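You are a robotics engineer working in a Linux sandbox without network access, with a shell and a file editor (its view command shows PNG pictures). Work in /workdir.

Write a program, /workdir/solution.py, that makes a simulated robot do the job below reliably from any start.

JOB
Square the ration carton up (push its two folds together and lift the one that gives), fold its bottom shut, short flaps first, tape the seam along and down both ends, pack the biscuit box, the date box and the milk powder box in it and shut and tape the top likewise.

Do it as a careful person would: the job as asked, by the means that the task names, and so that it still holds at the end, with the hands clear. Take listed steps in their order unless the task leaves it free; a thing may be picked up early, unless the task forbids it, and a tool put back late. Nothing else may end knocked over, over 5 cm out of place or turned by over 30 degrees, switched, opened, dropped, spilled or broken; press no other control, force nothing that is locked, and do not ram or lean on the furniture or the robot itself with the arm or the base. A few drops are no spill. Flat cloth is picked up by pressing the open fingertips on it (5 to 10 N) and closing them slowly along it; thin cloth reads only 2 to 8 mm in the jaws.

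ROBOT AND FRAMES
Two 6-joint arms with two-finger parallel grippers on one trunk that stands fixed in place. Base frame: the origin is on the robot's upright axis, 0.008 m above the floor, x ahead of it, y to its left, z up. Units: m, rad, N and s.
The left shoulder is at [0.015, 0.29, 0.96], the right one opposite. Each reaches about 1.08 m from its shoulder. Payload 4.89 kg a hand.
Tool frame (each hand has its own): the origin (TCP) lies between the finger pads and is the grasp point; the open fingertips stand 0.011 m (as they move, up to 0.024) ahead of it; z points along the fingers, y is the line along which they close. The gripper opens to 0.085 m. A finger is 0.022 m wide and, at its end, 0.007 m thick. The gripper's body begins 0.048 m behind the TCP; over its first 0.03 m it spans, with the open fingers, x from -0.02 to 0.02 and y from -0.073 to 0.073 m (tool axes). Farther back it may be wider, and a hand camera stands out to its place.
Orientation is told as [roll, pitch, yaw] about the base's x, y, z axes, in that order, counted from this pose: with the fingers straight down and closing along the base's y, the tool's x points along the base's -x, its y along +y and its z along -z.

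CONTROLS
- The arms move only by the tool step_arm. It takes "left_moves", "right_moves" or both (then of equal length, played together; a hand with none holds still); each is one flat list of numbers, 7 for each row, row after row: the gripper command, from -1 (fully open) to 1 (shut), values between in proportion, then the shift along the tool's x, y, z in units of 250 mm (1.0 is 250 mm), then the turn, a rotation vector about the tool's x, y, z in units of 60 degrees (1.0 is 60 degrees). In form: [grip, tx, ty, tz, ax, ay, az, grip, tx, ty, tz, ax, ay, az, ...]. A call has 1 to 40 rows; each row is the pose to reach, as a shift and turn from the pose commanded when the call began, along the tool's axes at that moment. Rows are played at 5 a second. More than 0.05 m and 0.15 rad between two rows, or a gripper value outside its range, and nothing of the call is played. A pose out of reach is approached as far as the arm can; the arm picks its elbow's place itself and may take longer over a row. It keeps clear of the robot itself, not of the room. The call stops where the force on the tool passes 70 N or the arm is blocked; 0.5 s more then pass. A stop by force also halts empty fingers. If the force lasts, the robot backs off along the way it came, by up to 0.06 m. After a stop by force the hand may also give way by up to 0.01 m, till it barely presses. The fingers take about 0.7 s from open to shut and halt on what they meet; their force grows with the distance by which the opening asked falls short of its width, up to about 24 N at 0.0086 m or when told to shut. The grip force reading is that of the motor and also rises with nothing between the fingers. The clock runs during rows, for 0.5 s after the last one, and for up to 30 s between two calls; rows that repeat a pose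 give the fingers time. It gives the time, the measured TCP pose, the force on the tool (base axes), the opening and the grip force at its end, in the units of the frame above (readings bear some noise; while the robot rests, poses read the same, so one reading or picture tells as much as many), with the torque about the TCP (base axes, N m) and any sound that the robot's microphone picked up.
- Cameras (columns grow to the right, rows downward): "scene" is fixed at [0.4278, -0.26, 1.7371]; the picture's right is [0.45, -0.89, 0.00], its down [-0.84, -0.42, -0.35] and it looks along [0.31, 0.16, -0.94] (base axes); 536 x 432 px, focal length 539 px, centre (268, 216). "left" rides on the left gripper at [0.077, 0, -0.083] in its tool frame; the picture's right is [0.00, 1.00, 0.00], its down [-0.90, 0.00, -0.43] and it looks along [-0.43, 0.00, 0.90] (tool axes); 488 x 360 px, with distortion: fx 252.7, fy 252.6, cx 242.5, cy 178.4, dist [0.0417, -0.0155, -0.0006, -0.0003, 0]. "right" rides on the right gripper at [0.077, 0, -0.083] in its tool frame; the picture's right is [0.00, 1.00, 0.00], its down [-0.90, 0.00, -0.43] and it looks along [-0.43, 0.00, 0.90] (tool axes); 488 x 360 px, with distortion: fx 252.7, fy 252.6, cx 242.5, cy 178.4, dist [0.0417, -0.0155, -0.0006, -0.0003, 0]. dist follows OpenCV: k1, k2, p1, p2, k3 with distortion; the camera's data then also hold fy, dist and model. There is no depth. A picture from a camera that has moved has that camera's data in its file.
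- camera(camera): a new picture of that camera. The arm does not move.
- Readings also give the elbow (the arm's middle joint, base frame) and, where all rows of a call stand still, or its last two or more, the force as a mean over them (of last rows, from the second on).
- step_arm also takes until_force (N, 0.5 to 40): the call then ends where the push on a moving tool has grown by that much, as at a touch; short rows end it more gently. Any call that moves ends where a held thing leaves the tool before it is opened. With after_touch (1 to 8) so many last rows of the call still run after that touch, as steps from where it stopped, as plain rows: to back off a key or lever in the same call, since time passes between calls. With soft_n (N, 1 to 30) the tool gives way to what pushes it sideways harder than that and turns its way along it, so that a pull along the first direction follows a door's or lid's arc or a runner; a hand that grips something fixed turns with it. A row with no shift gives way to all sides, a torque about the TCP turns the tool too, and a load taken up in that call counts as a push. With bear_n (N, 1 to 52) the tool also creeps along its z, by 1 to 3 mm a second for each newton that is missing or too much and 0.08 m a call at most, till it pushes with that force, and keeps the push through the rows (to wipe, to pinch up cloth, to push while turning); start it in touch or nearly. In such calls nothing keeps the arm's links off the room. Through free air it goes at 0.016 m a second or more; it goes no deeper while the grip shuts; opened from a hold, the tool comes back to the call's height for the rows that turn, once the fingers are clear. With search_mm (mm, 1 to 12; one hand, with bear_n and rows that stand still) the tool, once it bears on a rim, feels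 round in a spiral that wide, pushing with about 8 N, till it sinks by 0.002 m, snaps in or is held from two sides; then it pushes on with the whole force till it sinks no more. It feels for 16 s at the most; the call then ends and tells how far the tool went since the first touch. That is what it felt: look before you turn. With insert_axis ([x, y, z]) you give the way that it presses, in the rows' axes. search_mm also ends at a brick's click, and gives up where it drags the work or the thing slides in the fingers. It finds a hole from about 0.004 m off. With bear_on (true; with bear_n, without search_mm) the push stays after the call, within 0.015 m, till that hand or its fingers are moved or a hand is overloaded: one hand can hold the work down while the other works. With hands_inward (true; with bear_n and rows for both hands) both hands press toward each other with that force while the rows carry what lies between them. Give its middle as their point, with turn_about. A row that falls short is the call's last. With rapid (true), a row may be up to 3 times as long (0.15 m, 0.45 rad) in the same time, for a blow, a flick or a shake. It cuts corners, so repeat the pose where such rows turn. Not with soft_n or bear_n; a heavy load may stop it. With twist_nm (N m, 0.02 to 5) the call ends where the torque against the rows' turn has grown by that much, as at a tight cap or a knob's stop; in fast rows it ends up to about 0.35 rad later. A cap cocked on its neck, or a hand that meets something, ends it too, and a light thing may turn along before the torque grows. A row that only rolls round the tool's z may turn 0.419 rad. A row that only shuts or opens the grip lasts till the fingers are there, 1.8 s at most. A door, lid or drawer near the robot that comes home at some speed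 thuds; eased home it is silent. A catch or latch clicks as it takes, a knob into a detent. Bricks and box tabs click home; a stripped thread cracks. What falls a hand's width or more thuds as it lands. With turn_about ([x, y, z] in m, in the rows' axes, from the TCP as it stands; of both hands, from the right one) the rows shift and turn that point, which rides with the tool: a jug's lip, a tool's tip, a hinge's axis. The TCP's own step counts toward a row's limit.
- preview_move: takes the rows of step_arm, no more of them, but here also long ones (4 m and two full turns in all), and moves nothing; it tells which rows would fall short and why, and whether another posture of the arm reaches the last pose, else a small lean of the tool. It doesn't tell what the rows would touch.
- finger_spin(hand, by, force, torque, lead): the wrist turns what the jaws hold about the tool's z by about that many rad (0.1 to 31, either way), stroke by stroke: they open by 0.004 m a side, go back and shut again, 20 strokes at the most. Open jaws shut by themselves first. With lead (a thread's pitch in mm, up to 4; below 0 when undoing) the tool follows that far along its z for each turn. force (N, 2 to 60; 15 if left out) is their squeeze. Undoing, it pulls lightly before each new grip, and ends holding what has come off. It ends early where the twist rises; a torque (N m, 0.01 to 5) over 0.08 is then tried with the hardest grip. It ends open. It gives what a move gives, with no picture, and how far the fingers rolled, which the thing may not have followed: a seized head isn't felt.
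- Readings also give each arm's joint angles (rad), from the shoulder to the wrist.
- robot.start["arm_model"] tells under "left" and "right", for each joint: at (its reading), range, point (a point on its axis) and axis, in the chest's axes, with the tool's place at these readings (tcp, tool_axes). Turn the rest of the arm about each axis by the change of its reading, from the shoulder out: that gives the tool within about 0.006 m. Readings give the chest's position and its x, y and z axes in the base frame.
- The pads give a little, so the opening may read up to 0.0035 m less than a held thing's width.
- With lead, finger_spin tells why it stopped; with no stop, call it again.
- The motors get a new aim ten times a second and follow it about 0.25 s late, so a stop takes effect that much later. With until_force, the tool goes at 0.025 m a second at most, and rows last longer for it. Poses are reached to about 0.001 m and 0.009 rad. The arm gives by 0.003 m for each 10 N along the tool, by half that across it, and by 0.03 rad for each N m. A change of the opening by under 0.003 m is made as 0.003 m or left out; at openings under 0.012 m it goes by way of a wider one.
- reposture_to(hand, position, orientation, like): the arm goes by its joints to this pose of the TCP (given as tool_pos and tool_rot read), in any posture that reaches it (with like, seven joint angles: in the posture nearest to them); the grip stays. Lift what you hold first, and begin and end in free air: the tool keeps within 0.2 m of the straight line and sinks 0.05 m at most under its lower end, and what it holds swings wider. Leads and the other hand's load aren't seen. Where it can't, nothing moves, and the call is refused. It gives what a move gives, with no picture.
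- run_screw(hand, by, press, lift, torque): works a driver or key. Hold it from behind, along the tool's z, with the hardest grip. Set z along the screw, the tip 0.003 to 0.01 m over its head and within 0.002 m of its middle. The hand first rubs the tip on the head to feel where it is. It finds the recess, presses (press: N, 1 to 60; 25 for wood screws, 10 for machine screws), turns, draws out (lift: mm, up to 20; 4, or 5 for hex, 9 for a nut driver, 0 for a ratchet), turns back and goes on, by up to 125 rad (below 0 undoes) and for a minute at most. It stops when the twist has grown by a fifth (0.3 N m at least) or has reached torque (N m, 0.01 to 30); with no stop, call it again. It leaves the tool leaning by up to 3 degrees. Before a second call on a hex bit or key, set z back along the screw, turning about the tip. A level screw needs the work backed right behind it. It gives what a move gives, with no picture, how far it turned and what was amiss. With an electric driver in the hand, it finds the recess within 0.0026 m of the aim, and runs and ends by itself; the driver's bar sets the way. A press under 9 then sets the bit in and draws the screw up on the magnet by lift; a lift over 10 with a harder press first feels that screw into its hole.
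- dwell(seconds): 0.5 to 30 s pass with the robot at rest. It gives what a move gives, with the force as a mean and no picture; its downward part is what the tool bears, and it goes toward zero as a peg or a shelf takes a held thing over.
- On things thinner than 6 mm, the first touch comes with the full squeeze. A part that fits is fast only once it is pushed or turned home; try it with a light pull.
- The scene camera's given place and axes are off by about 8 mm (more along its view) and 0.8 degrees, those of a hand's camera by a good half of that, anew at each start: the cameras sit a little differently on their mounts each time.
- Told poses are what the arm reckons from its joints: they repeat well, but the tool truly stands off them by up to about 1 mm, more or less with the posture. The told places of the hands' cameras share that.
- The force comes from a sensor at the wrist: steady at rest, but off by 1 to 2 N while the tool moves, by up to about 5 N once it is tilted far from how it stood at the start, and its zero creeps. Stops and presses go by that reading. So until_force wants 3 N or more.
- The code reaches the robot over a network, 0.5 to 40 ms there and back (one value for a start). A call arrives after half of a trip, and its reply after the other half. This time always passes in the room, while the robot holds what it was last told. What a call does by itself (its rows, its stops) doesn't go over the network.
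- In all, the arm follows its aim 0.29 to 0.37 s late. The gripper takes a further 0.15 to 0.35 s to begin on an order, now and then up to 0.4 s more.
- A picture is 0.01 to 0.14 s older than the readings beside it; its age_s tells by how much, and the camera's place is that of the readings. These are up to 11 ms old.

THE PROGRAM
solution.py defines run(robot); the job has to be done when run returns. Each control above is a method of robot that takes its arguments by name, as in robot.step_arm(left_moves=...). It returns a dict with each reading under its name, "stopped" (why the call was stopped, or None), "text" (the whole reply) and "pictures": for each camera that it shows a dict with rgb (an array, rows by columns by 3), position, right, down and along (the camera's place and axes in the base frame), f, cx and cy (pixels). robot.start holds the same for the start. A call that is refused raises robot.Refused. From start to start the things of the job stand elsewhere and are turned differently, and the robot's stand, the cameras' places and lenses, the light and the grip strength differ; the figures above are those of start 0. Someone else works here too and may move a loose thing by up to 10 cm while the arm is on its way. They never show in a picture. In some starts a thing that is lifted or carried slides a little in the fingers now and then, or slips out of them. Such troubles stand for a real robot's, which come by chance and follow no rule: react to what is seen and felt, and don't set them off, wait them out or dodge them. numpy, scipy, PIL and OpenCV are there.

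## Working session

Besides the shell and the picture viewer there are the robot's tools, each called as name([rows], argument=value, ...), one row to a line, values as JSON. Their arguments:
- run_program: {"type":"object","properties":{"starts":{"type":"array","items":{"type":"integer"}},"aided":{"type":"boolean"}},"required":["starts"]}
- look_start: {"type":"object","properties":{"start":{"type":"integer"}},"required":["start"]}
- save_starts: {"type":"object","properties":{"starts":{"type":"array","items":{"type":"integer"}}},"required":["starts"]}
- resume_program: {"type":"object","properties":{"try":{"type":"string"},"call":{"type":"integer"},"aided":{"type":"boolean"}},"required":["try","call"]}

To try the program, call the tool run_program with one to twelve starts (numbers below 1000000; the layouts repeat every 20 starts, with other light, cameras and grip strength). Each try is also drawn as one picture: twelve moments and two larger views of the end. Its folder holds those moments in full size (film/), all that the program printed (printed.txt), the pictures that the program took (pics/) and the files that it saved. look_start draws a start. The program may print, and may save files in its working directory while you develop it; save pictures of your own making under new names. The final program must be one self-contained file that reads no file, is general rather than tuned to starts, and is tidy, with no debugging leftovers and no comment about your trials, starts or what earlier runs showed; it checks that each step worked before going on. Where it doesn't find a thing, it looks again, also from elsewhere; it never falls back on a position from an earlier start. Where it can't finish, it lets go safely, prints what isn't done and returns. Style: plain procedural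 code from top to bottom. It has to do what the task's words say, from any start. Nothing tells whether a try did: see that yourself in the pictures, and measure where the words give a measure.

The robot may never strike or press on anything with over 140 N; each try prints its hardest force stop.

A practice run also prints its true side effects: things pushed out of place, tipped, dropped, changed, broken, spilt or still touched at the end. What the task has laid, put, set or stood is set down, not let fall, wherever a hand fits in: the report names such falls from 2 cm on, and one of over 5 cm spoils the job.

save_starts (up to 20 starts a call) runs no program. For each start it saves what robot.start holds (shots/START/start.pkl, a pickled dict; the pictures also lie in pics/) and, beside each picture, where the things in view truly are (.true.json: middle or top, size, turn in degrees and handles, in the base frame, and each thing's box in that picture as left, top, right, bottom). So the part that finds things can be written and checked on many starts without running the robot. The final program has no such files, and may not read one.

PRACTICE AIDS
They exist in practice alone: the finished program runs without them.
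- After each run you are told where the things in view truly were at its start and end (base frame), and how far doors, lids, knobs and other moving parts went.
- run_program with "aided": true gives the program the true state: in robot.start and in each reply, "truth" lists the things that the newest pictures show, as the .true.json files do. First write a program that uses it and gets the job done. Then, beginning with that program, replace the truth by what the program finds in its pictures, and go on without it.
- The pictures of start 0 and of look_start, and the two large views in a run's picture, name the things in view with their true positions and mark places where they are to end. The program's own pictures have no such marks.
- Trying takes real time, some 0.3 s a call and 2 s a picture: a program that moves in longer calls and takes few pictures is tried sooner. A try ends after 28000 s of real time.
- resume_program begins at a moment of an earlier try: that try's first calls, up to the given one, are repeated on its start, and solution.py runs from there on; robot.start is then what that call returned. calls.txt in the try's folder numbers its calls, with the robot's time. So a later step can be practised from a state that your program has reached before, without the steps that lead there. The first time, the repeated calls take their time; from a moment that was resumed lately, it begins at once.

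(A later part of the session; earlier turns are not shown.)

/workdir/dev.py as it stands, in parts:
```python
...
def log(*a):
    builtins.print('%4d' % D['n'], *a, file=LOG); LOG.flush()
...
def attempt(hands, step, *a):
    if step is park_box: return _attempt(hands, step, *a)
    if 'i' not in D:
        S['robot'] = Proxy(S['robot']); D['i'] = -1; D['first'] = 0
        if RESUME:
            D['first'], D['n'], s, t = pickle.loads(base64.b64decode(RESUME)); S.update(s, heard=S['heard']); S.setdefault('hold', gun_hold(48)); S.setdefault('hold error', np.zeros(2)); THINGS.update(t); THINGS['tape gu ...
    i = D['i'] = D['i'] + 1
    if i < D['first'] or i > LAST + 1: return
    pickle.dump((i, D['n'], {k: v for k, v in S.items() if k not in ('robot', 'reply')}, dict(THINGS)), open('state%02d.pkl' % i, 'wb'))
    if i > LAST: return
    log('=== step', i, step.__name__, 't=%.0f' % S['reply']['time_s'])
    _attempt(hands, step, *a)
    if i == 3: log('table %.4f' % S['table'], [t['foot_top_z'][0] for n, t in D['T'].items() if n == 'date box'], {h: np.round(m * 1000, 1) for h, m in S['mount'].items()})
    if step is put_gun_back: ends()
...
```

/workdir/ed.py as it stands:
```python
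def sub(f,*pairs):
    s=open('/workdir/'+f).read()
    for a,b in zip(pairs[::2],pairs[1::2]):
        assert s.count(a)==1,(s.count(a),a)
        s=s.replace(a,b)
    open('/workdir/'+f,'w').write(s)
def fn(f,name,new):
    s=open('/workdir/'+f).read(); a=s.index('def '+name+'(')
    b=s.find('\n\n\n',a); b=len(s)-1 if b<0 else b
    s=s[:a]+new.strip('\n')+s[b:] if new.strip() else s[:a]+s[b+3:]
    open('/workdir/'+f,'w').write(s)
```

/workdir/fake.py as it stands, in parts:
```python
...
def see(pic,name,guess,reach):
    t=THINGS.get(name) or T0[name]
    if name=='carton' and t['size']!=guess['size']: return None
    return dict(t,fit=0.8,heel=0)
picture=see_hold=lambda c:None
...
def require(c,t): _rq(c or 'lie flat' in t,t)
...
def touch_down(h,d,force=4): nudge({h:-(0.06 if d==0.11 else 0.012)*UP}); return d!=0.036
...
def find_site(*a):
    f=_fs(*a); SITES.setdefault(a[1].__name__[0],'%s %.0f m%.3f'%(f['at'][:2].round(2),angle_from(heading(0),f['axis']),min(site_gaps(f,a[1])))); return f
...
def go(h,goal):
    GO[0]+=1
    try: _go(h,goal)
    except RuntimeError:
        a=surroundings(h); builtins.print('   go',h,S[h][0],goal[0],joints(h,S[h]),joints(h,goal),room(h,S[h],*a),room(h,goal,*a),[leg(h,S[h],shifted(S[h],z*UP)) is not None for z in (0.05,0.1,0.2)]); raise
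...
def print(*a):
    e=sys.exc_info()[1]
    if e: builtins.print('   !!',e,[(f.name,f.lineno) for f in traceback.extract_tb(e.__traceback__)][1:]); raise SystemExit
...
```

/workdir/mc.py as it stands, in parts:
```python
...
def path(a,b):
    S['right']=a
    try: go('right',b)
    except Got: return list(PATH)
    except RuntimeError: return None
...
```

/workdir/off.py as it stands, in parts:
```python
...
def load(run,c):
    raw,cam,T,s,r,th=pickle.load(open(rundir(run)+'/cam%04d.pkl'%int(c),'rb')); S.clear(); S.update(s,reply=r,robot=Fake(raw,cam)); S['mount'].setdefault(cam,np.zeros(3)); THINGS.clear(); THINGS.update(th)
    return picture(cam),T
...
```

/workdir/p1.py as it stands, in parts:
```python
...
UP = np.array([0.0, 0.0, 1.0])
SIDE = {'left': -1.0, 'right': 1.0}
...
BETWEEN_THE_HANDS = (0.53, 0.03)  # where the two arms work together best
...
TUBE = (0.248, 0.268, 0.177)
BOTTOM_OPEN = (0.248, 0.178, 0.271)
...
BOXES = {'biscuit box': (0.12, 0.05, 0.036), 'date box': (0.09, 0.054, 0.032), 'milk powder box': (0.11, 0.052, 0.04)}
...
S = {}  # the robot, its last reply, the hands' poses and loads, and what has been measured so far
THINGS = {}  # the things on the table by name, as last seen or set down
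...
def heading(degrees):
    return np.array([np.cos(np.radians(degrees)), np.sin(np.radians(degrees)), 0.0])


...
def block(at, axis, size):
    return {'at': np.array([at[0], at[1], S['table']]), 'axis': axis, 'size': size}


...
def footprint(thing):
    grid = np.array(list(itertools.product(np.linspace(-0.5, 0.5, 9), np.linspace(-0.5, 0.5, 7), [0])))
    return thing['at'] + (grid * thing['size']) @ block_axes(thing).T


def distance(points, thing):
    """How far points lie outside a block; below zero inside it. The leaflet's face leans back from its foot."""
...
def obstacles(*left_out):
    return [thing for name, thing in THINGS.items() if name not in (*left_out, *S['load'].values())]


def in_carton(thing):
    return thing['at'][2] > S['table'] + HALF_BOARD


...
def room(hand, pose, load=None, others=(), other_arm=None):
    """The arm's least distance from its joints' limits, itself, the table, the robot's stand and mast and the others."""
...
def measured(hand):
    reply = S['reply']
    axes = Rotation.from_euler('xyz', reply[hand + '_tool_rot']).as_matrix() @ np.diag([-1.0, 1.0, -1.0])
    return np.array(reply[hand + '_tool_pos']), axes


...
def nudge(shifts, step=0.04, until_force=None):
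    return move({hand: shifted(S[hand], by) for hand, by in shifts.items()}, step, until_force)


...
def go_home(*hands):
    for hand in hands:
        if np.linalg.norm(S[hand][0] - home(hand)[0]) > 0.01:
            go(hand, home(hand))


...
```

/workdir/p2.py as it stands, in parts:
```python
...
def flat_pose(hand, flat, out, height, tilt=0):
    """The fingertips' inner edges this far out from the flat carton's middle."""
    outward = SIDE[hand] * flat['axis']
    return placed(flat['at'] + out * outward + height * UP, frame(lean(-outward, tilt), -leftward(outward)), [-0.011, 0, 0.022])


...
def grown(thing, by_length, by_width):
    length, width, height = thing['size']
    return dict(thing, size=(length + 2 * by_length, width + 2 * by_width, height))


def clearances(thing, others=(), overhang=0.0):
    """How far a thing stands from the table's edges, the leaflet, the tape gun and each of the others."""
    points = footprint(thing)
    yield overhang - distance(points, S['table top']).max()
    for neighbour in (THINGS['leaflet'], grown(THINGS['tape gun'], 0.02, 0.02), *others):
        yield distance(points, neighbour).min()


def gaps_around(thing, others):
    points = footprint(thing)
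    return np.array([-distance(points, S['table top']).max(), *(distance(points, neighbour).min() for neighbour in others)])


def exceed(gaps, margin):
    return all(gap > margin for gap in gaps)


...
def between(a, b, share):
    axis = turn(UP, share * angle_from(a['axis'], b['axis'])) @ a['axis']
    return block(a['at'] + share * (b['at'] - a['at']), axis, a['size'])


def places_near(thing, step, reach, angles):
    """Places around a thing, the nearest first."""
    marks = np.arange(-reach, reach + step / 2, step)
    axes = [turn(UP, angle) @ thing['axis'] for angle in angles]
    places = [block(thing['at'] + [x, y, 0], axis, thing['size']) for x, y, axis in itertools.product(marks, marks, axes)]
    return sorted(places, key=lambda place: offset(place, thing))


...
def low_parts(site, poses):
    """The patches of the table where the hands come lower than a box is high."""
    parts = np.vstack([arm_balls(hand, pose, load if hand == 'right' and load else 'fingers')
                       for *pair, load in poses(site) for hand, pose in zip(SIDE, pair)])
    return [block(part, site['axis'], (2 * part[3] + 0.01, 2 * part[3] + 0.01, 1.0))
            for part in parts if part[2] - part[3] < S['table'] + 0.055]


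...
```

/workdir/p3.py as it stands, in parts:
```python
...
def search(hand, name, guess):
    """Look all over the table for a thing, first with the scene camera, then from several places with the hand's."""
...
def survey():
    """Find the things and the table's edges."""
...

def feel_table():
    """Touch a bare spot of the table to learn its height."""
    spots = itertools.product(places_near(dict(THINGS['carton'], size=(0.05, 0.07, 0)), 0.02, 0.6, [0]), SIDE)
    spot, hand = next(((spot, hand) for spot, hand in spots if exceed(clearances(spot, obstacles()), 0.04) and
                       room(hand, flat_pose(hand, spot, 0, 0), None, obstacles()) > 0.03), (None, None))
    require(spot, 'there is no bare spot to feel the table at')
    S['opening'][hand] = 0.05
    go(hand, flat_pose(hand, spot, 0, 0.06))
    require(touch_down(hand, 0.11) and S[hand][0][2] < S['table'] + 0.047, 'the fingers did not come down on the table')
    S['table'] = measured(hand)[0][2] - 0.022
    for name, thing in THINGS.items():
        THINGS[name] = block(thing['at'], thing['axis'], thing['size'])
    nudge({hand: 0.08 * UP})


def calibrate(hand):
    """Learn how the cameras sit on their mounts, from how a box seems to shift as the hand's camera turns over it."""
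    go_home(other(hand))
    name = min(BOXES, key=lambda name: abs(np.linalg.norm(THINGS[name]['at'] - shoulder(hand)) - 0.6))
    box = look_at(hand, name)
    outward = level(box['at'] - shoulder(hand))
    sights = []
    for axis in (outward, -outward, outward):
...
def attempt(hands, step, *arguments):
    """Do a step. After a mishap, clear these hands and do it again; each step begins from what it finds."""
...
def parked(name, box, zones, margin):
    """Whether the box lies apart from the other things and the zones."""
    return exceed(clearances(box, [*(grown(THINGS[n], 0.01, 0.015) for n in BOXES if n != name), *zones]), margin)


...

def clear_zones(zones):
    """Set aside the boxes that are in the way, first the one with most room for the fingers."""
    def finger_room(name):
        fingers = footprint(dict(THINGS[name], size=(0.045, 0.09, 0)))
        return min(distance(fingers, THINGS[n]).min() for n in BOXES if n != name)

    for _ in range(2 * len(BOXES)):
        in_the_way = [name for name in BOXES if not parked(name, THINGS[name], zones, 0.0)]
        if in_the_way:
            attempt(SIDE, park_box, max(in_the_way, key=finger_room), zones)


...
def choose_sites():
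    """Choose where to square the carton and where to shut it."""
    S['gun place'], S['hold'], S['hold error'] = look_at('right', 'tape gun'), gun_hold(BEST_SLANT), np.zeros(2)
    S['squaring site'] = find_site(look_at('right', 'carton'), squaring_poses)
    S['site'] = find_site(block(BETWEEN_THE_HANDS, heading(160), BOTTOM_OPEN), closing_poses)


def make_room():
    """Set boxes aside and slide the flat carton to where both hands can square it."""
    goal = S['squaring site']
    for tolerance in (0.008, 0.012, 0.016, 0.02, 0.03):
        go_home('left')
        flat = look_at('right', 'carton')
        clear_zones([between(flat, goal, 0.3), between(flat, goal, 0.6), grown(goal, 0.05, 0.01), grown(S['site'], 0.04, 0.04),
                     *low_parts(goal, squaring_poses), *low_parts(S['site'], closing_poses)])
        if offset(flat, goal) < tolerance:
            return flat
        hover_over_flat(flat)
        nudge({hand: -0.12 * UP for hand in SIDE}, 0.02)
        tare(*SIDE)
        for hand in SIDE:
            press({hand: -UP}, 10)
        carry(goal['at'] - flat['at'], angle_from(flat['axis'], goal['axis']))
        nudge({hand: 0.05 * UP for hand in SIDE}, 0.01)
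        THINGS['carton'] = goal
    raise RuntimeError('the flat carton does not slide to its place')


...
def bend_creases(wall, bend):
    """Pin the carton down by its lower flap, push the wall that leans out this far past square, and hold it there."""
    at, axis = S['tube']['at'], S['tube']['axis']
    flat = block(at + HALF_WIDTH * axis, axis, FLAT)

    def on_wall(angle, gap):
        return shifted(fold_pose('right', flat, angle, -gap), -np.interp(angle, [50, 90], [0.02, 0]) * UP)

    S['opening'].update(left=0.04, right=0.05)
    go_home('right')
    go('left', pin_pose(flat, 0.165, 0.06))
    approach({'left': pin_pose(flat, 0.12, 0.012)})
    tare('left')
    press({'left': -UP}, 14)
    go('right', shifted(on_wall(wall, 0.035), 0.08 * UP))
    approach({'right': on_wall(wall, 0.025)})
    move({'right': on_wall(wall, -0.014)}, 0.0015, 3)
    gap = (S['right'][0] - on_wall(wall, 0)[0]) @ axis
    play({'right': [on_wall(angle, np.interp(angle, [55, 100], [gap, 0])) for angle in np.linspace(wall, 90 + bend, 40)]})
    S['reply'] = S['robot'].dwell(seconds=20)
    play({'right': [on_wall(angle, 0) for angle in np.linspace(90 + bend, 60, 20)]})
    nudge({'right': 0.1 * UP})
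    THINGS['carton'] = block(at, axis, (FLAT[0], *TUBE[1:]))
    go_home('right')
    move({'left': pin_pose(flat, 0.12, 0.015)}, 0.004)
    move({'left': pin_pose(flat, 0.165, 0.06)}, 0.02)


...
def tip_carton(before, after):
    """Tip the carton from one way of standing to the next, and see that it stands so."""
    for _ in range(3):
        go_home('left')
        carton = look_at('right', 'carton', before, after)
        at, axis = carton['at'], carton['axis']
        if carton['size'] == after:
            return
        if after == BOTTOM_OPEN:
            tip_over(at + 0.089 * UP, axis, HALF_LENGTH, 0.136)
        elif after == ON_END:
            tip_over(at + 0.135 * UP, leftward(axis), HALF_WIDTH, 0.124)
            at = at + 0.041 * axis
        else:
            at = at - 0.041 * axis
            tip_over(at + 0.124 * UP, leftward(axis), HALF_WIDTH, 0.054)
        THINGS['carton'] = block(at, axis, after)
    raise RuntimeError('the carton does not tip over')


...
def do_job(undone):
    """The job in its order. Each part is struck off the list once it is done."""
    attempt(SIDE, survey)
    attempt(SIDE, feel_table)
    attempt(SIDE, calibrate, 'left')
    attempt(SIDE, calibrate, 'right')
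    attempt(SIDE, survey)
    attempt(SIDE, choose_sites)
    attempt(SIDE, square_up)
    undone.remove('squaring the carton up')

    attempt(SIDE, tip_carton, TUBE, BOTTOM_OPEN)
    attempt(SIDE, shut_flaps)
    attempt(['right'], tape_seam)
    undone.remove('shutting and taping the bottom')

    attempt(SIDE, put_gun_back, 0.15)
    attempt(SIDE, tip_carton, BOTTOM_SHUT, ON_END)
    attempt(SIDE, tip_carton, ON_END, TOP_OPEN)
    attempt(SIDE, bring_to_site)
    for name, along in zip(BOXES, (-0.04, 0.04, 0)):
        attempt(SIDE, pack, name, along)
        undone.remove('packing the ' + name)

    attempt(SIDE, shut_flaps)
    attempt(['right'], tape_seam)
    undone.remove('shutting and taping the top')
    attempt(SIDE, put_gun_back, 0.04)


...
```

```bash
cd /workdir && head -12 runs/078_start67/calls.txt | cut -c1-300; for s in 60 70 71 74; do echo "## $s"; grep -n -B4 -A6 "PRINT Try" runs/078_start$s/log.txt | cut -c1-220; done
```

```text
1 2.5 s step_arm
2 2.5 s camera
3 2.6 s camera
4 2.7 s camera
5 11.7 s step_arm
6 14.0 s step_arm
7 14.1 s camera
8 15.2 s step_arm
9 19.9 s step_arm
10 20.8 s step_arm
11 25.6 s step_arm
12 26.4 s step_arm
## 60
84- 270 grip {'right': 0.0} [(0.0228, 43.6)]
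85- 271 hold (46, 0.002)
86- 273 press left 23.1/24 went 0.0 calls 0 [0.481 0.026 0.948]
87- 274 hold (73, 0.02)
88: 274 PRINT Trying again, since the tape gun has shifted in the fingers [('tape_seam', 1555), ('lay_tape', 1760), ('lay_tape', 1536), ('roll_gun', 1518), ('check_hold', 1214), ('require', 248)] [[-3.4, 0.5, 21.9], [-0.
89- 278 grip {'right': 0.055} [(0.0557, 0.2)]
90- 284 see tape gun [ 1.012 -0.498] heel0 52 h0.058 fit 0.84  tilt None
91- 284 pick gun (0, 48, 0) heel 0
92- 288 see tape gun [ 1.013 -0.497] heel0 51 h0.058 fit 0.59  tilt None
93- 291 grip {'right': 0.0} [(0.0224, 44.0)]
94- 292 hold (44, 0.002)
## 70
176- 458 see biscuit box [0.876 0.198]  68 h0.036 fit 0.81  tilt None
177- 461 grip {'left': np.float64(0.047)} [(0.0492, 3.6)]
178- 463 STOP stopped in row 20 (left hand): the held thing left the tool; the commanded pose is now the measured one
179- 463    ['heard: thud'] [0.3, -0.6, -0.6]
180: 463 PRINT Trying again, since the biscuit box slipped out of the fingers [('pack', 1605), ('set_box_down', 1121), ('go', 409), ('play', 301)] [[0.0, 0.2, -0.4], [0.3, -0.6, -0.6]]
181- 465 grip {'left': 0.059300000000000005} [(0.0593, 0.0)]
182- 468 see carton [0.548 0.03 ]  160 h0.187 fit 0.66  
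183- 469 inside biscuit box None
184- 472 see biscuit box [0.747 0.112]  -4 h0.036 fit 0.63  tilt None
185- 474 see biscuit box [0.741 0.121]  -5 h0.036 fit 0.83  tilt None
186- 476 see biscuit box [0.739 0.122]  -5 h0.036 fit 0.44  tilt None
--
202- 520 see milk powder box [0.41  0.256]  16 h0.040 fit 0.83  tilt None
203- 522 see milk powder box [0.407 0.256]  16 h0.040 fit 0.78  tilt None
204- 525 grip {'left': np.float64(0.048999999999999995)} [(0.0516, 4.3)]
205- 526 STOP stopped in row 5 (left hand): the held thing left the tool; the commanded pose is now the measured one
206: 526 PRINT Trying again, since the milk powder box slipped out of the fingers [('pack', 1603), ('pick_box', 1114), ('nudge', 319), ('move', 314), ('play', 301)] [[-0.5, 0.3, -0.7], [0.8, -0.3, 0.3]]
207- 528 grip {'left': 0.061200000000000004} [(0.0612, 0.0)]
208- 531 see carton [0.548 0.031]  160 h0.187 fit 0.67  
209- 532 inside milk powder box None
210- 539 grip {'left': 0.06} [(0.06, 0.0)]
211- 542 see milk powder box [0.413 0.256]  19 h0.040 fit 0.83  tilt None
212- 544 see milk powder box [0.411 0.256]  20 h0.040 fit 0.80  tilt None
--
227- 602 see tape gun [ 0.764 -0.573] heel0 41 h0.058 fit 0.55  tilt None
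228- 605 grip {'right': 0.0} [(0.0221, 20.5)]
229- 606 hold (45, 0.004)
230- 608 STOP stopped in row 9 (right hand): the held thing left the tool; the commanded pose is now the measured one
231: 608 PRINT Trying again, since the tape gun slipped out of the fingers [('tape_seam', 1552), ('go', 409), ('play', 301)] [[-2.4, 1.7, 5.1], [3.1, 1.0, -0.5]]
232- 610 grip {'right': 0.012} [(0.012, 0.1)]
233- 613 see tape gun [ 0.778 -0.524] heel0 64 h0.058 fit 0.77  tilt None
234- 615 see tape gun [ 0.778 -0.526] heel0 64 h0.058 fit 0.78  tilt None
235- 615 pick gun (0, 48, 0) heel 0
236- 617 see tape gun [ 0.779 -0.526] heel0 64 h0.058 fit 0.56  tilt None
237- 620 grip {'right': 0.0} [(0.0223, 20.4)]
## 71
38-  48 grip {'left': np.float64(0.047)} [(0.0492, 6.6)]
39-  53 grip {'left': np.float64(0.059)} [(0.0587, 0.0)]
40-  58 see milk powder box [ 0.936 -0.04 ]  -153 h0.040 fit 0.79  tilt None
41-  60 see milk powder box [ 0.951 -0.031]  27 h0.040 fit 0.65  tilt None
42:  60 PRINT Trying again, since the milk powder box seems to have been moved [('park_box', 1151), ('pick_box', 1106), ('confirm', 948)] [[-0.5, -0.1, 0.6], [0.1, -0.1, 0.1]]
43-  62 grip {'left': 0.0707} [(0.0709, 0.0)]
44-  65 see milk powder box [ 0.936 -0.04 ]  27 h0.040 fit 0.79  tilt None
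45-  69 grip {'right': np.float64(0.048999999999999995)} [(0.0511, 6.3)]
46-  74 grip {'right': np.float64(0.061)} [(0.0608, 0.0)]
47-  78 see carton [ 0.714 -0.254]  -119 h0.008 fit 0.49  
48-  85 press left 10.2/10 went 14.4 calls 6 [ 0.791 -0.117  0.776]
## 74
38-  45 grip {'left': np.float64(0.051)} [(0.0532, 11.1)]
39-  50 grip {'left': np.float64(0.063)} [(0.0632, 0.1)]
40-  53 see milk powder box [0.646 0.112]  -75 h0.040 fit 0.84  tilt None
41-  55 see milk powder box [0.647 0.109]  -74 h0.040 fit 0.83  tilt None
42:  57 PRINT Trying again, since the fingers met something on their way [('park_box', 1151), ('pick_box', 1109), ('approach', 323), ('require', 248)] [[-0.7, 1.6, 2.9], [-0.2, -0.9, 1.1]]
43-  65 see milk powder box [0.702 0.118]  -74 h0.040 fit 0.82  tilt None
44-  67 see milk powder box [0.7   0.117]  -73 h0.040 fit 0.83  tilt None
45-  69 see milk powder box [0.7   0.115]  -73 h0.040 fit 0.83  tilt None
46-  72 grip {'left': np.float64(0.048999999999999995)} [(0.0513, 7.2)]
47-  77 grip {'left': np.float64(0.061)} [(0.0608, 0.0)]
48-  81 see carton [ 0.508 -0.293]  -95 h0.008 fit 0.45  
```

View /workdir/runs/078_start67/film.png

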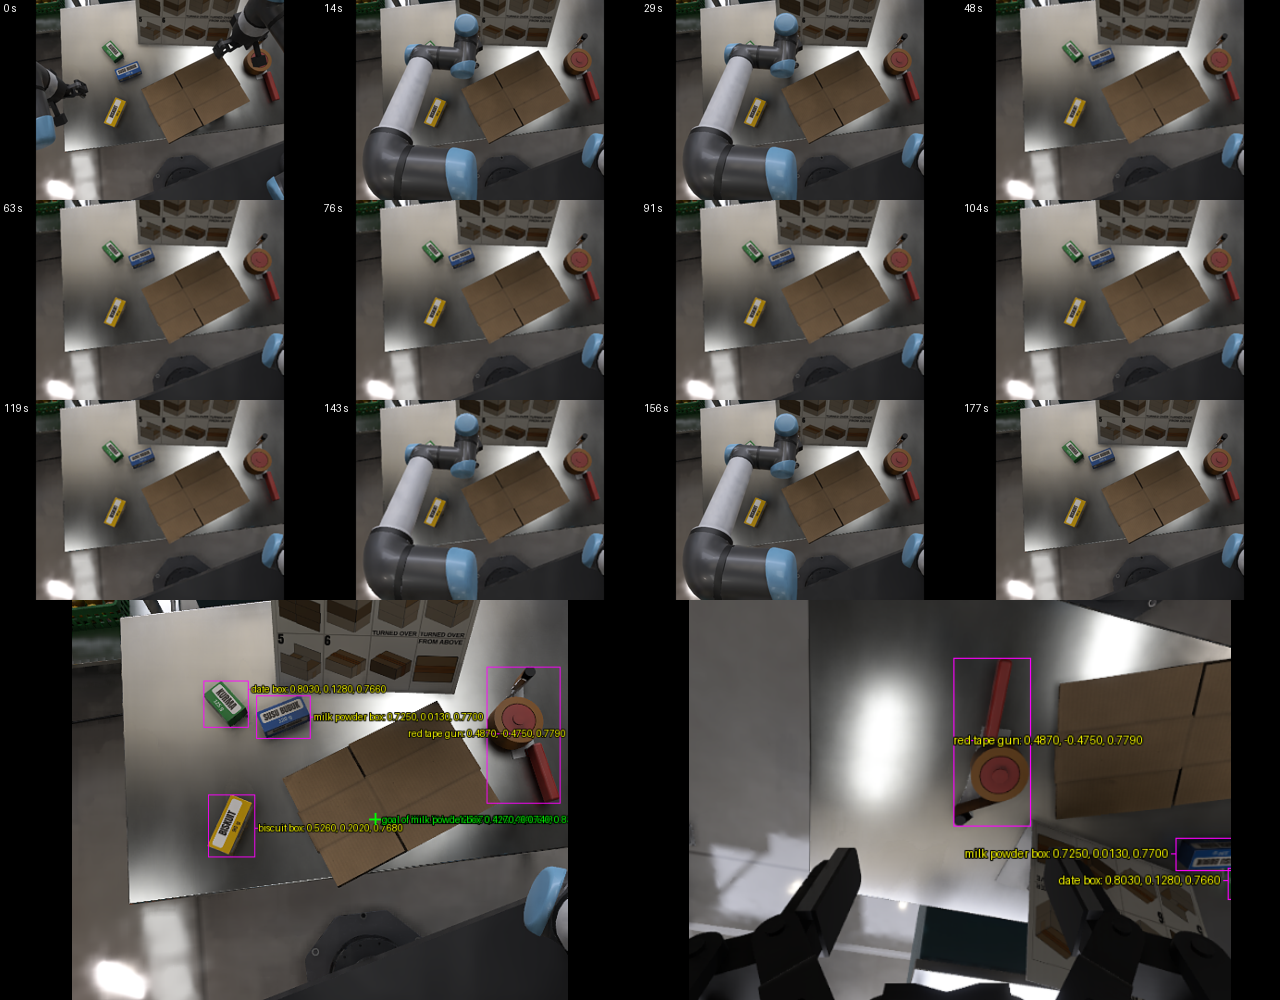

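```bash
cd /workdir && cat > t32.py <<'EOF'
import glob, re, pickle, numpy as np, os
for d in sorted(glob.glob('runs/*')):
    r = int(d[5:8])
    if r < 50 or not os.path.exists(d + '/log.txt'): continue
    L = open(d + '/log.txt').read().split('\n')
    if not any('step 0 ' in l for l in L): continue
    step = None; out = []; slipped = set()
    for l in L:
        m = re.match(r'\s*(\d+) === step (\d+) (\w+)', l)
        if m: step = m.group(2) + m.group(3)
        m = re.search(r'since the (.*) slipped out', l)
        if m: slipped.add(m.group(1))
        m = re.match(r'\s*(\d+) see (biscuit box|date box|milk powder box|tape gun|carton|leaflet) \[\s*(\S+)\s+(\S+)\s*\]', l)
        if m and step and not step.startswith('0'):
            f = d + '/cam%04d.pkl' % int(m.group(1))
            if not os.path.exists(f): continue
            try: T = pickle.load(open(f, 'rb'))[5]
            except Exception: continue
            n = m.group(2); p = np.array([float(m.group(3)), float(m.group(4))])
            e = np.linalg.norm(T[n]['at'][:2] - p)
            if e > 0.035 and n not in slipped and not (n == 'carton' and 'h0.008' not in l): out.append('%s:%s %.0f' % (step, n.split()[0], 1000 * e))
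    print(d[5:], ' | '.join(out))
EOF
python3 t32.py
```

```text
050_start1 4survey:tape 69 | 5choose_sites:tape 71 | 6square_up:carton 97 | 6square_up:carton 66
050_start2 6square_up:carton 99 | 6square_up:carton 69 | 6square_up:carton 73
050_start3 6square_up:carton 101 | 6square_up:carton 75 | 6square_up:carton 80
050_start4 6square_up:carton 95 | 6square_up:carton 75 | 6square_up:carton 67
050_start6 6square_up:carton 97 | 6square_up:carton 71 | 6square_up:carton 70
050_start8 6square_up:milk 86 | 6square_up:carton 98 | 6square_up:carton 73 | 6square_up:carton 78
052_start10 6square_up:carton 93 | 6square_up:carton 76
052_start12 4survey:tape 35 | 6square_up:date 52 | 6square_up:carton 95 | 6square_up:carton 72 | 6square_up:carton 71
052_start13 6square_up:date 61 | 6square_up:date 59 | 6square_up:carton 72 | 6square_up:carton 72
052_start14 6square_up:carton 94 | 6square_up:carton 65
052_start15 6square_up:carton 69 | 6square_up:carton 73 | 6square_up:carton 78
052_start9 6square_up:carton 70 | 6square_up:carton 70 | 6square_up:carton 79
056_start20 6square_up:carton 98 | 6square_up:carton 70 | 6square_up:carton 79
056_start21 6square_up:carton 101 | 6square_up:carton 69 | 6square_up:carton 73
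056_start25 6square_up:carton 85 | 6square_up:carton 53 | 6square_up:carton 93 | 6square_up:carton 60 | 6square_up:carton 97 | 6square_up:carton 75 | 6square_up:carton 84
056_start27 6square_up:biscuit 85 | 6square_up:carton 96 | 6square_up:carton 75 | 6square_up:carton 72
056_start28 6square_up:carton 101 | 6square_up:carton 67 | 6square_up:carton 69
056_start37 6square_up:carton 75 | 6square_up:carton 75 | 6square_up:carton 71
056_start38 6square_up:carton 76 | 6square_up:carton 84
056_start39 6square_up:carton 98 | 6square_up:carton 74 | 6square_up:carton 79
062_start20 
062_start25 9tape_seam:leaflet 88
062_start27 
062_start37 
064_start42 
064_start43 6square_up:milk 87
064_start44 2calibrate:date 41 | 2calibrate:date 39 | 4survey:biscuit 36
064_start45 
064_start46 
064_start51 
064_start53 6square_up:date 54 | 6square_up:date 54
064_start58 
066_start40 
066_start47 19put_gun_back:tape 37
066_start49 
066_start50 
066_start52 6square_up:biscuit 77
066_start54 
066_start55 6square_up:date 49
066_start56 14pack:biscuit 45 | 14pack:biscuit 49
066_start57 
066_start78 6square_up:milk 88
070_start41 4survey:tape 81 | 5choose_sites:tape 86
070_start48 
070_start59 
070_start64 6square_up:date 70 | 6square_up:date 71
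070_start65 
070_start69 
070_start73 
070_start75 6square_up:biscuit 59
070_start77 
070_start98 6square_up:biscuit 54 | 6square_up:biscuit 53
078_start60 
078_start62 
078_start63 
078_start66 
078_start67 
078_start70 14pack:biscuit 84
078_start71 
078_start72 
078_start74 6square_up:milk 56
078_start76 
```

```bash
cd /workdir && python3 chk.py 078; cat chk.py; cat ed.py; du -sh runs; df -h . | tail -1
```

```text
# chk.py RUN : per start the last right-camera picture before the top is shut, and the tape views
import sys, glob, re, os
from PIL import Image, ImageDraw, ImageOps
ds = sorted(glob.glob('runs/%s_*' % sys.argv[1]))
ims, tapes = [], []
for d in ds:
    log = open(d + '/log.txt').read()
    n = int(re.search(r'step 17.*\n\s*(\d+) see carton', log).group(1))
    im = ImageOps.autocontrast(Image.fromarray(__import__('pickle').load(open(d + '/cam%04d.pkl' % n, 'rb'))[0]['rgb'].astype('uint8'))).resize((390, 288))
    ImageDraw.Draw(im).text((4, 4), d[5:], fill='yellow'); ims.append(im)
    t = Image.open(d + '/tape.png').convert('RGB'); ImageDraw.Draw(t).text((4, 4), d[5:], fill='yellow'); tapes.append(t)
M = Image.new('RGB', (390 * 4, 288 * ((len(ims) + 3) // 4)))
for i, im in enumerate(ims): M.paste(im, (390 * (i % 4), 288 * (i // 4)))
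M.save('v/in.png')
M = Image.new('RGB', (max(t.width for t in tapes), 112 * len(tapes)))
for i, t in enumerate(tapes): M.paste(t, (0, 112 * i))
M.save('v/tp.png')
def sub(f,*pairs):
    s=open('/workdir/'+f).read()
    for a,b in zip(pairs[::2],pairs[1::2]):
        assert s.count(a)==1,(s.count(a),a)
        s=s.replace(a,b)
    open('/workdir/'+f,'w').write(s)
def fn(f,name,new):
    s=open('/workdir/'+f).read(); a=s.index('def '+name+'(')
    b=s.find('\n\n\n',a); b=len(s)-1 if b<0 else b
    s=s[:a]+new.strip('\n')+s[b:] if new.strip() else s[:a]+s[b+3:]
    open('/workdir/'+f,'w').write(s)
5.7G	runs
/dev/vda        252G  7.2G   74G   9% /Traceback (most recent call last):
  File "/workdir/chk.py", line 8, in <module>
    n = int(re.search(r'step 17.*\n\s*(\d+) see carton', log).group(1))
            ^^^^^^^^^^^^^^^^^^^^^^^^^^^^^^^^^^^^^^^^^^^^^^^^^^^^^^^
AttributeError: 'NoneType' object has no attribute 'group'
```

```bash
cd /workdir && cat > e.py <<'EOF'
from ed import *
fn('p3.py', 'feel_table', '''
def feel_table():
    """Touch a bare spot of the table to learn its height, and see afterwards that the spot is still bare."""
    survey()
    spots = itertools.product(places_near(dict(THINGS['carton'], size=(0.05, 0.07, 0)), 0.02, 0.6, [0]), SIDE)
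    spot, hand = next(((spot, hand) for spot, hand in spots if exceed(clearances(spot, obstacles()), 0.04) and
                       room(hand, flat_pose(hand, spot, 0, 0), None, obstacles()) > 0.03), (None, None))
    require(spot, 'there is no bare spot to feel the table at')
    S['opening'][hand] = 0.05
    go(hand, flat_pose(hand, spot, 0, 0.08))
    touched = touch_down(hand, 0.13)
    height = measured(hand)[0][2] - 0.022
    nudge({hand: 0.08 * UP})
    S['opening'][hand] = 0.085
    go_home(hand)
    survey()
    bare = exceed(gaps_around(spot, obstacles('leaflet'))[1:], 0)
    require(touched and bare and height < S['table'] + 0.025, 'the fingers did not come down on the bare table')
    S['table'] = height
    for name, thing in THINGS.items():
        THINGS[name] = block(thing['at'], thing['axis'], thing['size'])
''')
fn('p3.py', 'clear_zones', '''
def clear_zones(*more):
    """See whether anyone has moved the boxes. Set aside those in the way, first the one with most room for the fingers."""
    def finger_room(name):
        fingers = footprint(dict(THINGS[name], size=(0.045, 0.09, 0)))
        return min(distance(fingers, THINGS[n]).min() for n in BOXES if n != name)

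    zones, loose = [*S['zones'], *more], [name for name in BOXES if not in_carton(THINGS[name])]
    go_home(*SIDE)
    pic = picture('scene')
    for name in loose:
        seen = see(pic, name, THINGS[name], 0.15)
        if seen and seen['fit'] > 0.6 and np.linalg.norm(seen['at'] - THINGS[name]['at']) > 0.03:
            THINGS[name] = seen
    for _ in range(2 * len(loose)):
        in_the_way = [name for name in loose if not parked(name, THINGS[name], zones, 0.0)]
        if in_the_way:
            attempt(SIDE, park_box, max(in_the_way, key=finger_room), zones)
''')
sub('p3.py',
'''    """Choose where to square the carton and where to shut it."""
''', '''    """Choose where to square the carton and where to shut it, and note the zones that must stay free for that."""
''',
'''    S['site'] = find_site(block(BETWEEN_THE_HANDS, heading(160), BOTTOM_OPEN), closing_poses)
''', '''    S['site'] = find_site(block(BETWEEN_THE_HANDS, heading(160), BOTTOM_OPEN), closing_poses)
    S['zones'] = [grown(S['squaring site'], 0.05, 0.01), *low_parts(S['squaring site'], squaring_poses),
                  grown(S['site'], 0.04, 0.04), *low_parts(S['site'], closing_poses)]
''',
'''        clear_zones([between(flat, goal, 0.3), between(flat, goal, 0.6), grown(goal, 0.05, 0.01), grown(S['site'], 0.04, 0.04),
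                     *low_parts(goal, squaring_poses), *low_parts(S['site'], closing_poses)])
''', '''        clear_zones(between(flat, goal, 0.3), between(flat, goal, 0.6))
''',
'''    S['opening'].update(left=0.04, right=0.05)
    go_home('right')
''', '''    clear_zones()
    S['opening'].update(left=0.04, right=0.05)
    go_home('right')
''',
'''    """Tip the carton from one way of standing to the next, and see that it stands so."""
''', '''    """Tip the carton from one way of standing to the next, and see that it stands so."""
    clear_zones()
''',
'''    attempt(SIDE, survey)
    attempt(SIDE, feel_table)
''', '''    attempt(SIDE, feel_table)
''',
'''    attempt(SIDE, tip_carton, TUBE, BOTTOM_OPEN)
''', '''    attempt(SIDE, tip_carton, TUBE, BOTTOM_OPEN)
    attempt(SIDE, clear_zones)
''')
sub('dev.py', "if i == 3: log('table", "if i == 2: log('table")
sub('chk.py', "    n = int(", "    if 'step 17' not in log: continue\n    n = int(")
EOF
python3 e.py && python3 chk.py 078 && cat fk.sh && cat fake.py | head -80
```

```text
#!/bin/bash
cd /workdir; export OMP_NUM_THREADS=1; A=(); B=(); i=0
for a in "$@"; do if ((i++ % 2)); then B+=($a); else A+=($a); fi; done
python3 fake.py ${A[@]} > /tmp/a.txt 2>&1 & python3 fake.py ${B[@]} > /tmp/b.txt 2>&1; wait; cat /tmp/a.txt /tmp/b.txt | cut -c1-420
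# kinematic dry run: python3 fake.py layout[:seed]... ; a run id like 42.13 uses its survey pictures
import pickle, sys, time, traceback, inspect
exec(open('p1.py').read()+open('p2.py').read()+open('p3.py').read())
np.set_printoptions(precision=3,suppress=True,linewidth=200)
class Refused(Exception): pass
W={}
def where():
    return '/'.join('%s:%d'%(f.name,f.lineno) for f in traceback.extract_stack() if f.filename=='<string>' and f.name not in ('run','attempt','play','move','nudge','approach','go_home'))
def note(k,v,lim):
    if v<lim and v<W.get(k,(9,))[0]: W[k]=(round(float(v),3),where())
class Robot:
    Refused=Refused
    def __init__(s): s.P={h:home(h) for h in SIDE}; s.t=0; s.start=s.reply()
    def reply(s):
        r={'stopped':None,'text':'heard: rip, rip, snap','time_s':s.t}
        for h in SIDE:
            r.update({h+'_tool_pos':s.P[h][0],h+'_tool_rot':Rotation.from_matrix(s.P[h][1]@np.diag([-1,1,-1.])).as_euler('xyz'),h+'_wrist_force':np.zeros(3),h+'_grip_width':0.022,h+'_gripper_force':5})
        return r
    def dwell(s,seconds): s.t+=seconds; return s.reply()
    def step_arm(s,until_force=None,**m):
        m={k[:-6]:np.reshape(v,(-1,7)) for k,v in m.items()}; P0=dict(s.P); s.t+=0.5
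        for i in range(len(next(iter(m.values())))):
            s.t+=0.2
            for h,r in m.items():
                p=P0[h][0]+P0[h][1]@r[i,1:4]*0.25,P0[h][1]@Rotation.from_rotvec(r[i,4:]*np.radians(60)).as_matrix()
                if np.linalg.norm(p[0]-s.P[h][0])>0.05 or Rotation.from_matrix(p[1].T@s.P[h][1]).magnitude()>0.15 or abs(r[i,0])>1: raise Refused('row '+where())
                s.P[h]=p
            A={h:arm_balls(h,s.P[h],S['load'][h]) for h in SIDE}
            for h in m:
                q=joints(h,s.P[h]); note('reach '+h,-9 if q is None else np.minimum(q-JOINT_RANGE[:,0],JOINT_RANGE[:,1]-q).min(),0.02)
                if q is None: continue
                a=A[h]
                for n in THINGS:
                    if n in S['load'].values(): continue
                    b=a if n=='leaflet' else a[:24] if n=='carton' else a[[*range(26),30]]+[0,0,0.017*(n=='tape gun'),0]
                    note(n,(distance(b[:,:3],THINGS[n])-b[:,3]).min(),0.005) if not (n=='carton' and 'pack' in where()) else 0
                note('back '+h+where().split(':')[0],(a[:,0]-a[:,3]).min(),-0.185)
                note('stand',(np.maximum(a[:,0]-0.18,a[:,2]-0.82)-a[:,3]).min(),0.005)
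            if all(a is not None for a in A.values()): note('arms',arms_apart(A['left'][:31],A['right'][:31]),0.003)
        return s.reply()
def see(pic,name,guess,reach):
    t=THINGS.get(name) or T0[name]
    if name=='carton' and t['size']!=guess['size']: return None
    return dict(t,fit=0.8,heel=0)
picture=see_hold=lambda c:None
see_table=lambda p:TB
see_in_carton=lambda p,n,c:THINGS[n]
def press(ways,force,reach=0): nudge({h:w*0.008 for h,w in ways.items()},0.004) if 'lay_tape' not in where() or reach else 0
push=lambda w:9
_rq=require
def require(c,t): _rq(c or 'lie flat' in t,t)
def plan(name,zones):
    im=np.full((330,420,3),255,np.uint8); px=lambda P:np.stack([(0.85-P[...,1])/0.004,(1.3-P[...,0])/0.004],-1).round().astype(np.int32)
    for f,col in [(S['table top'],(0,160,0))]+[(z,(255,0,0)) for z in zones]+[(t,(0,0,255)) for t in THINGS.values()]:
        cv2.polylines(im,[px(f['at']+(np.array([[-.5,-.5,0],[.5,-.5,0],[.5,.5,0],[-.5,.5,0]])*f['size'])@block_axes(f).T)],True,col,1)
    for h in SIDE: cv2.circle(im,tuple(map(int,px(shoulder(h)))),int(0.9/0.004),(150,150,150),1)
    cv2.imwrite('v/plan%s.png'%name,im)
_move=move
def move(g,step=0.04,until_force=None):
    _move(g,max(step,0.02),until_force); return until_force==6
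def touch_down(h,d,force=4): nudge({h:-(0.06 if d==0.11 else 0.012)*UP}); return d!=0.036
_fs=find_site
def find_site(*a):
    f=_fs(*a); SITES.setdefault(a[1].__name__[0],'%s %.0f m%.3f'%(f['at'][:2].round(2),angle_from(heading(0),f['axis']),min(site_gaps(f,a[1])))); return f
def see_walls(p,g): return g,WALLS.pop(0)
_pg=pick_gun
def pick_gun(g,grasp): 'gun' in SITES or pickle.dump(({k:v for k,v in S.items() if k!='robot'},THINGS),open('v/atgun%s.pkl'%arg,'wb')); SITES.setdefault('gun',[]).append('%s@%.2f'%(grasp,offset(g,S['gun place']))); _pg(g,grasp)
GO=[0]
_go=go
def go(h,goal):
    GO[0]+=1
    try: _go(h,goal)
    except RuntimeError:
        a=surroundings(h); builtins.print('   go',h,S[h][0],goal[0],joints(h,S[h]),joints(h,goal),room(h,S[h],*a),room(h,goal,*a),[leg(h,S[h],shifted(S[h],z*UP)) is not None for z in (0.05,0.1,0.2)]); raise
_pb=park_box
def park_box(*a): SITES['parks']=SITES.get('parks',0)+1; plan(arg,a[1]); _pb(*a)
import builtins
def print(*a):
    e=sys.exc_info()[1]
    if e: builtins.print('   !!',e,[(f.name,f.lineno) for f in traceback.extract_tb(e.__traceback__)][1:]); raise SystemExit
```

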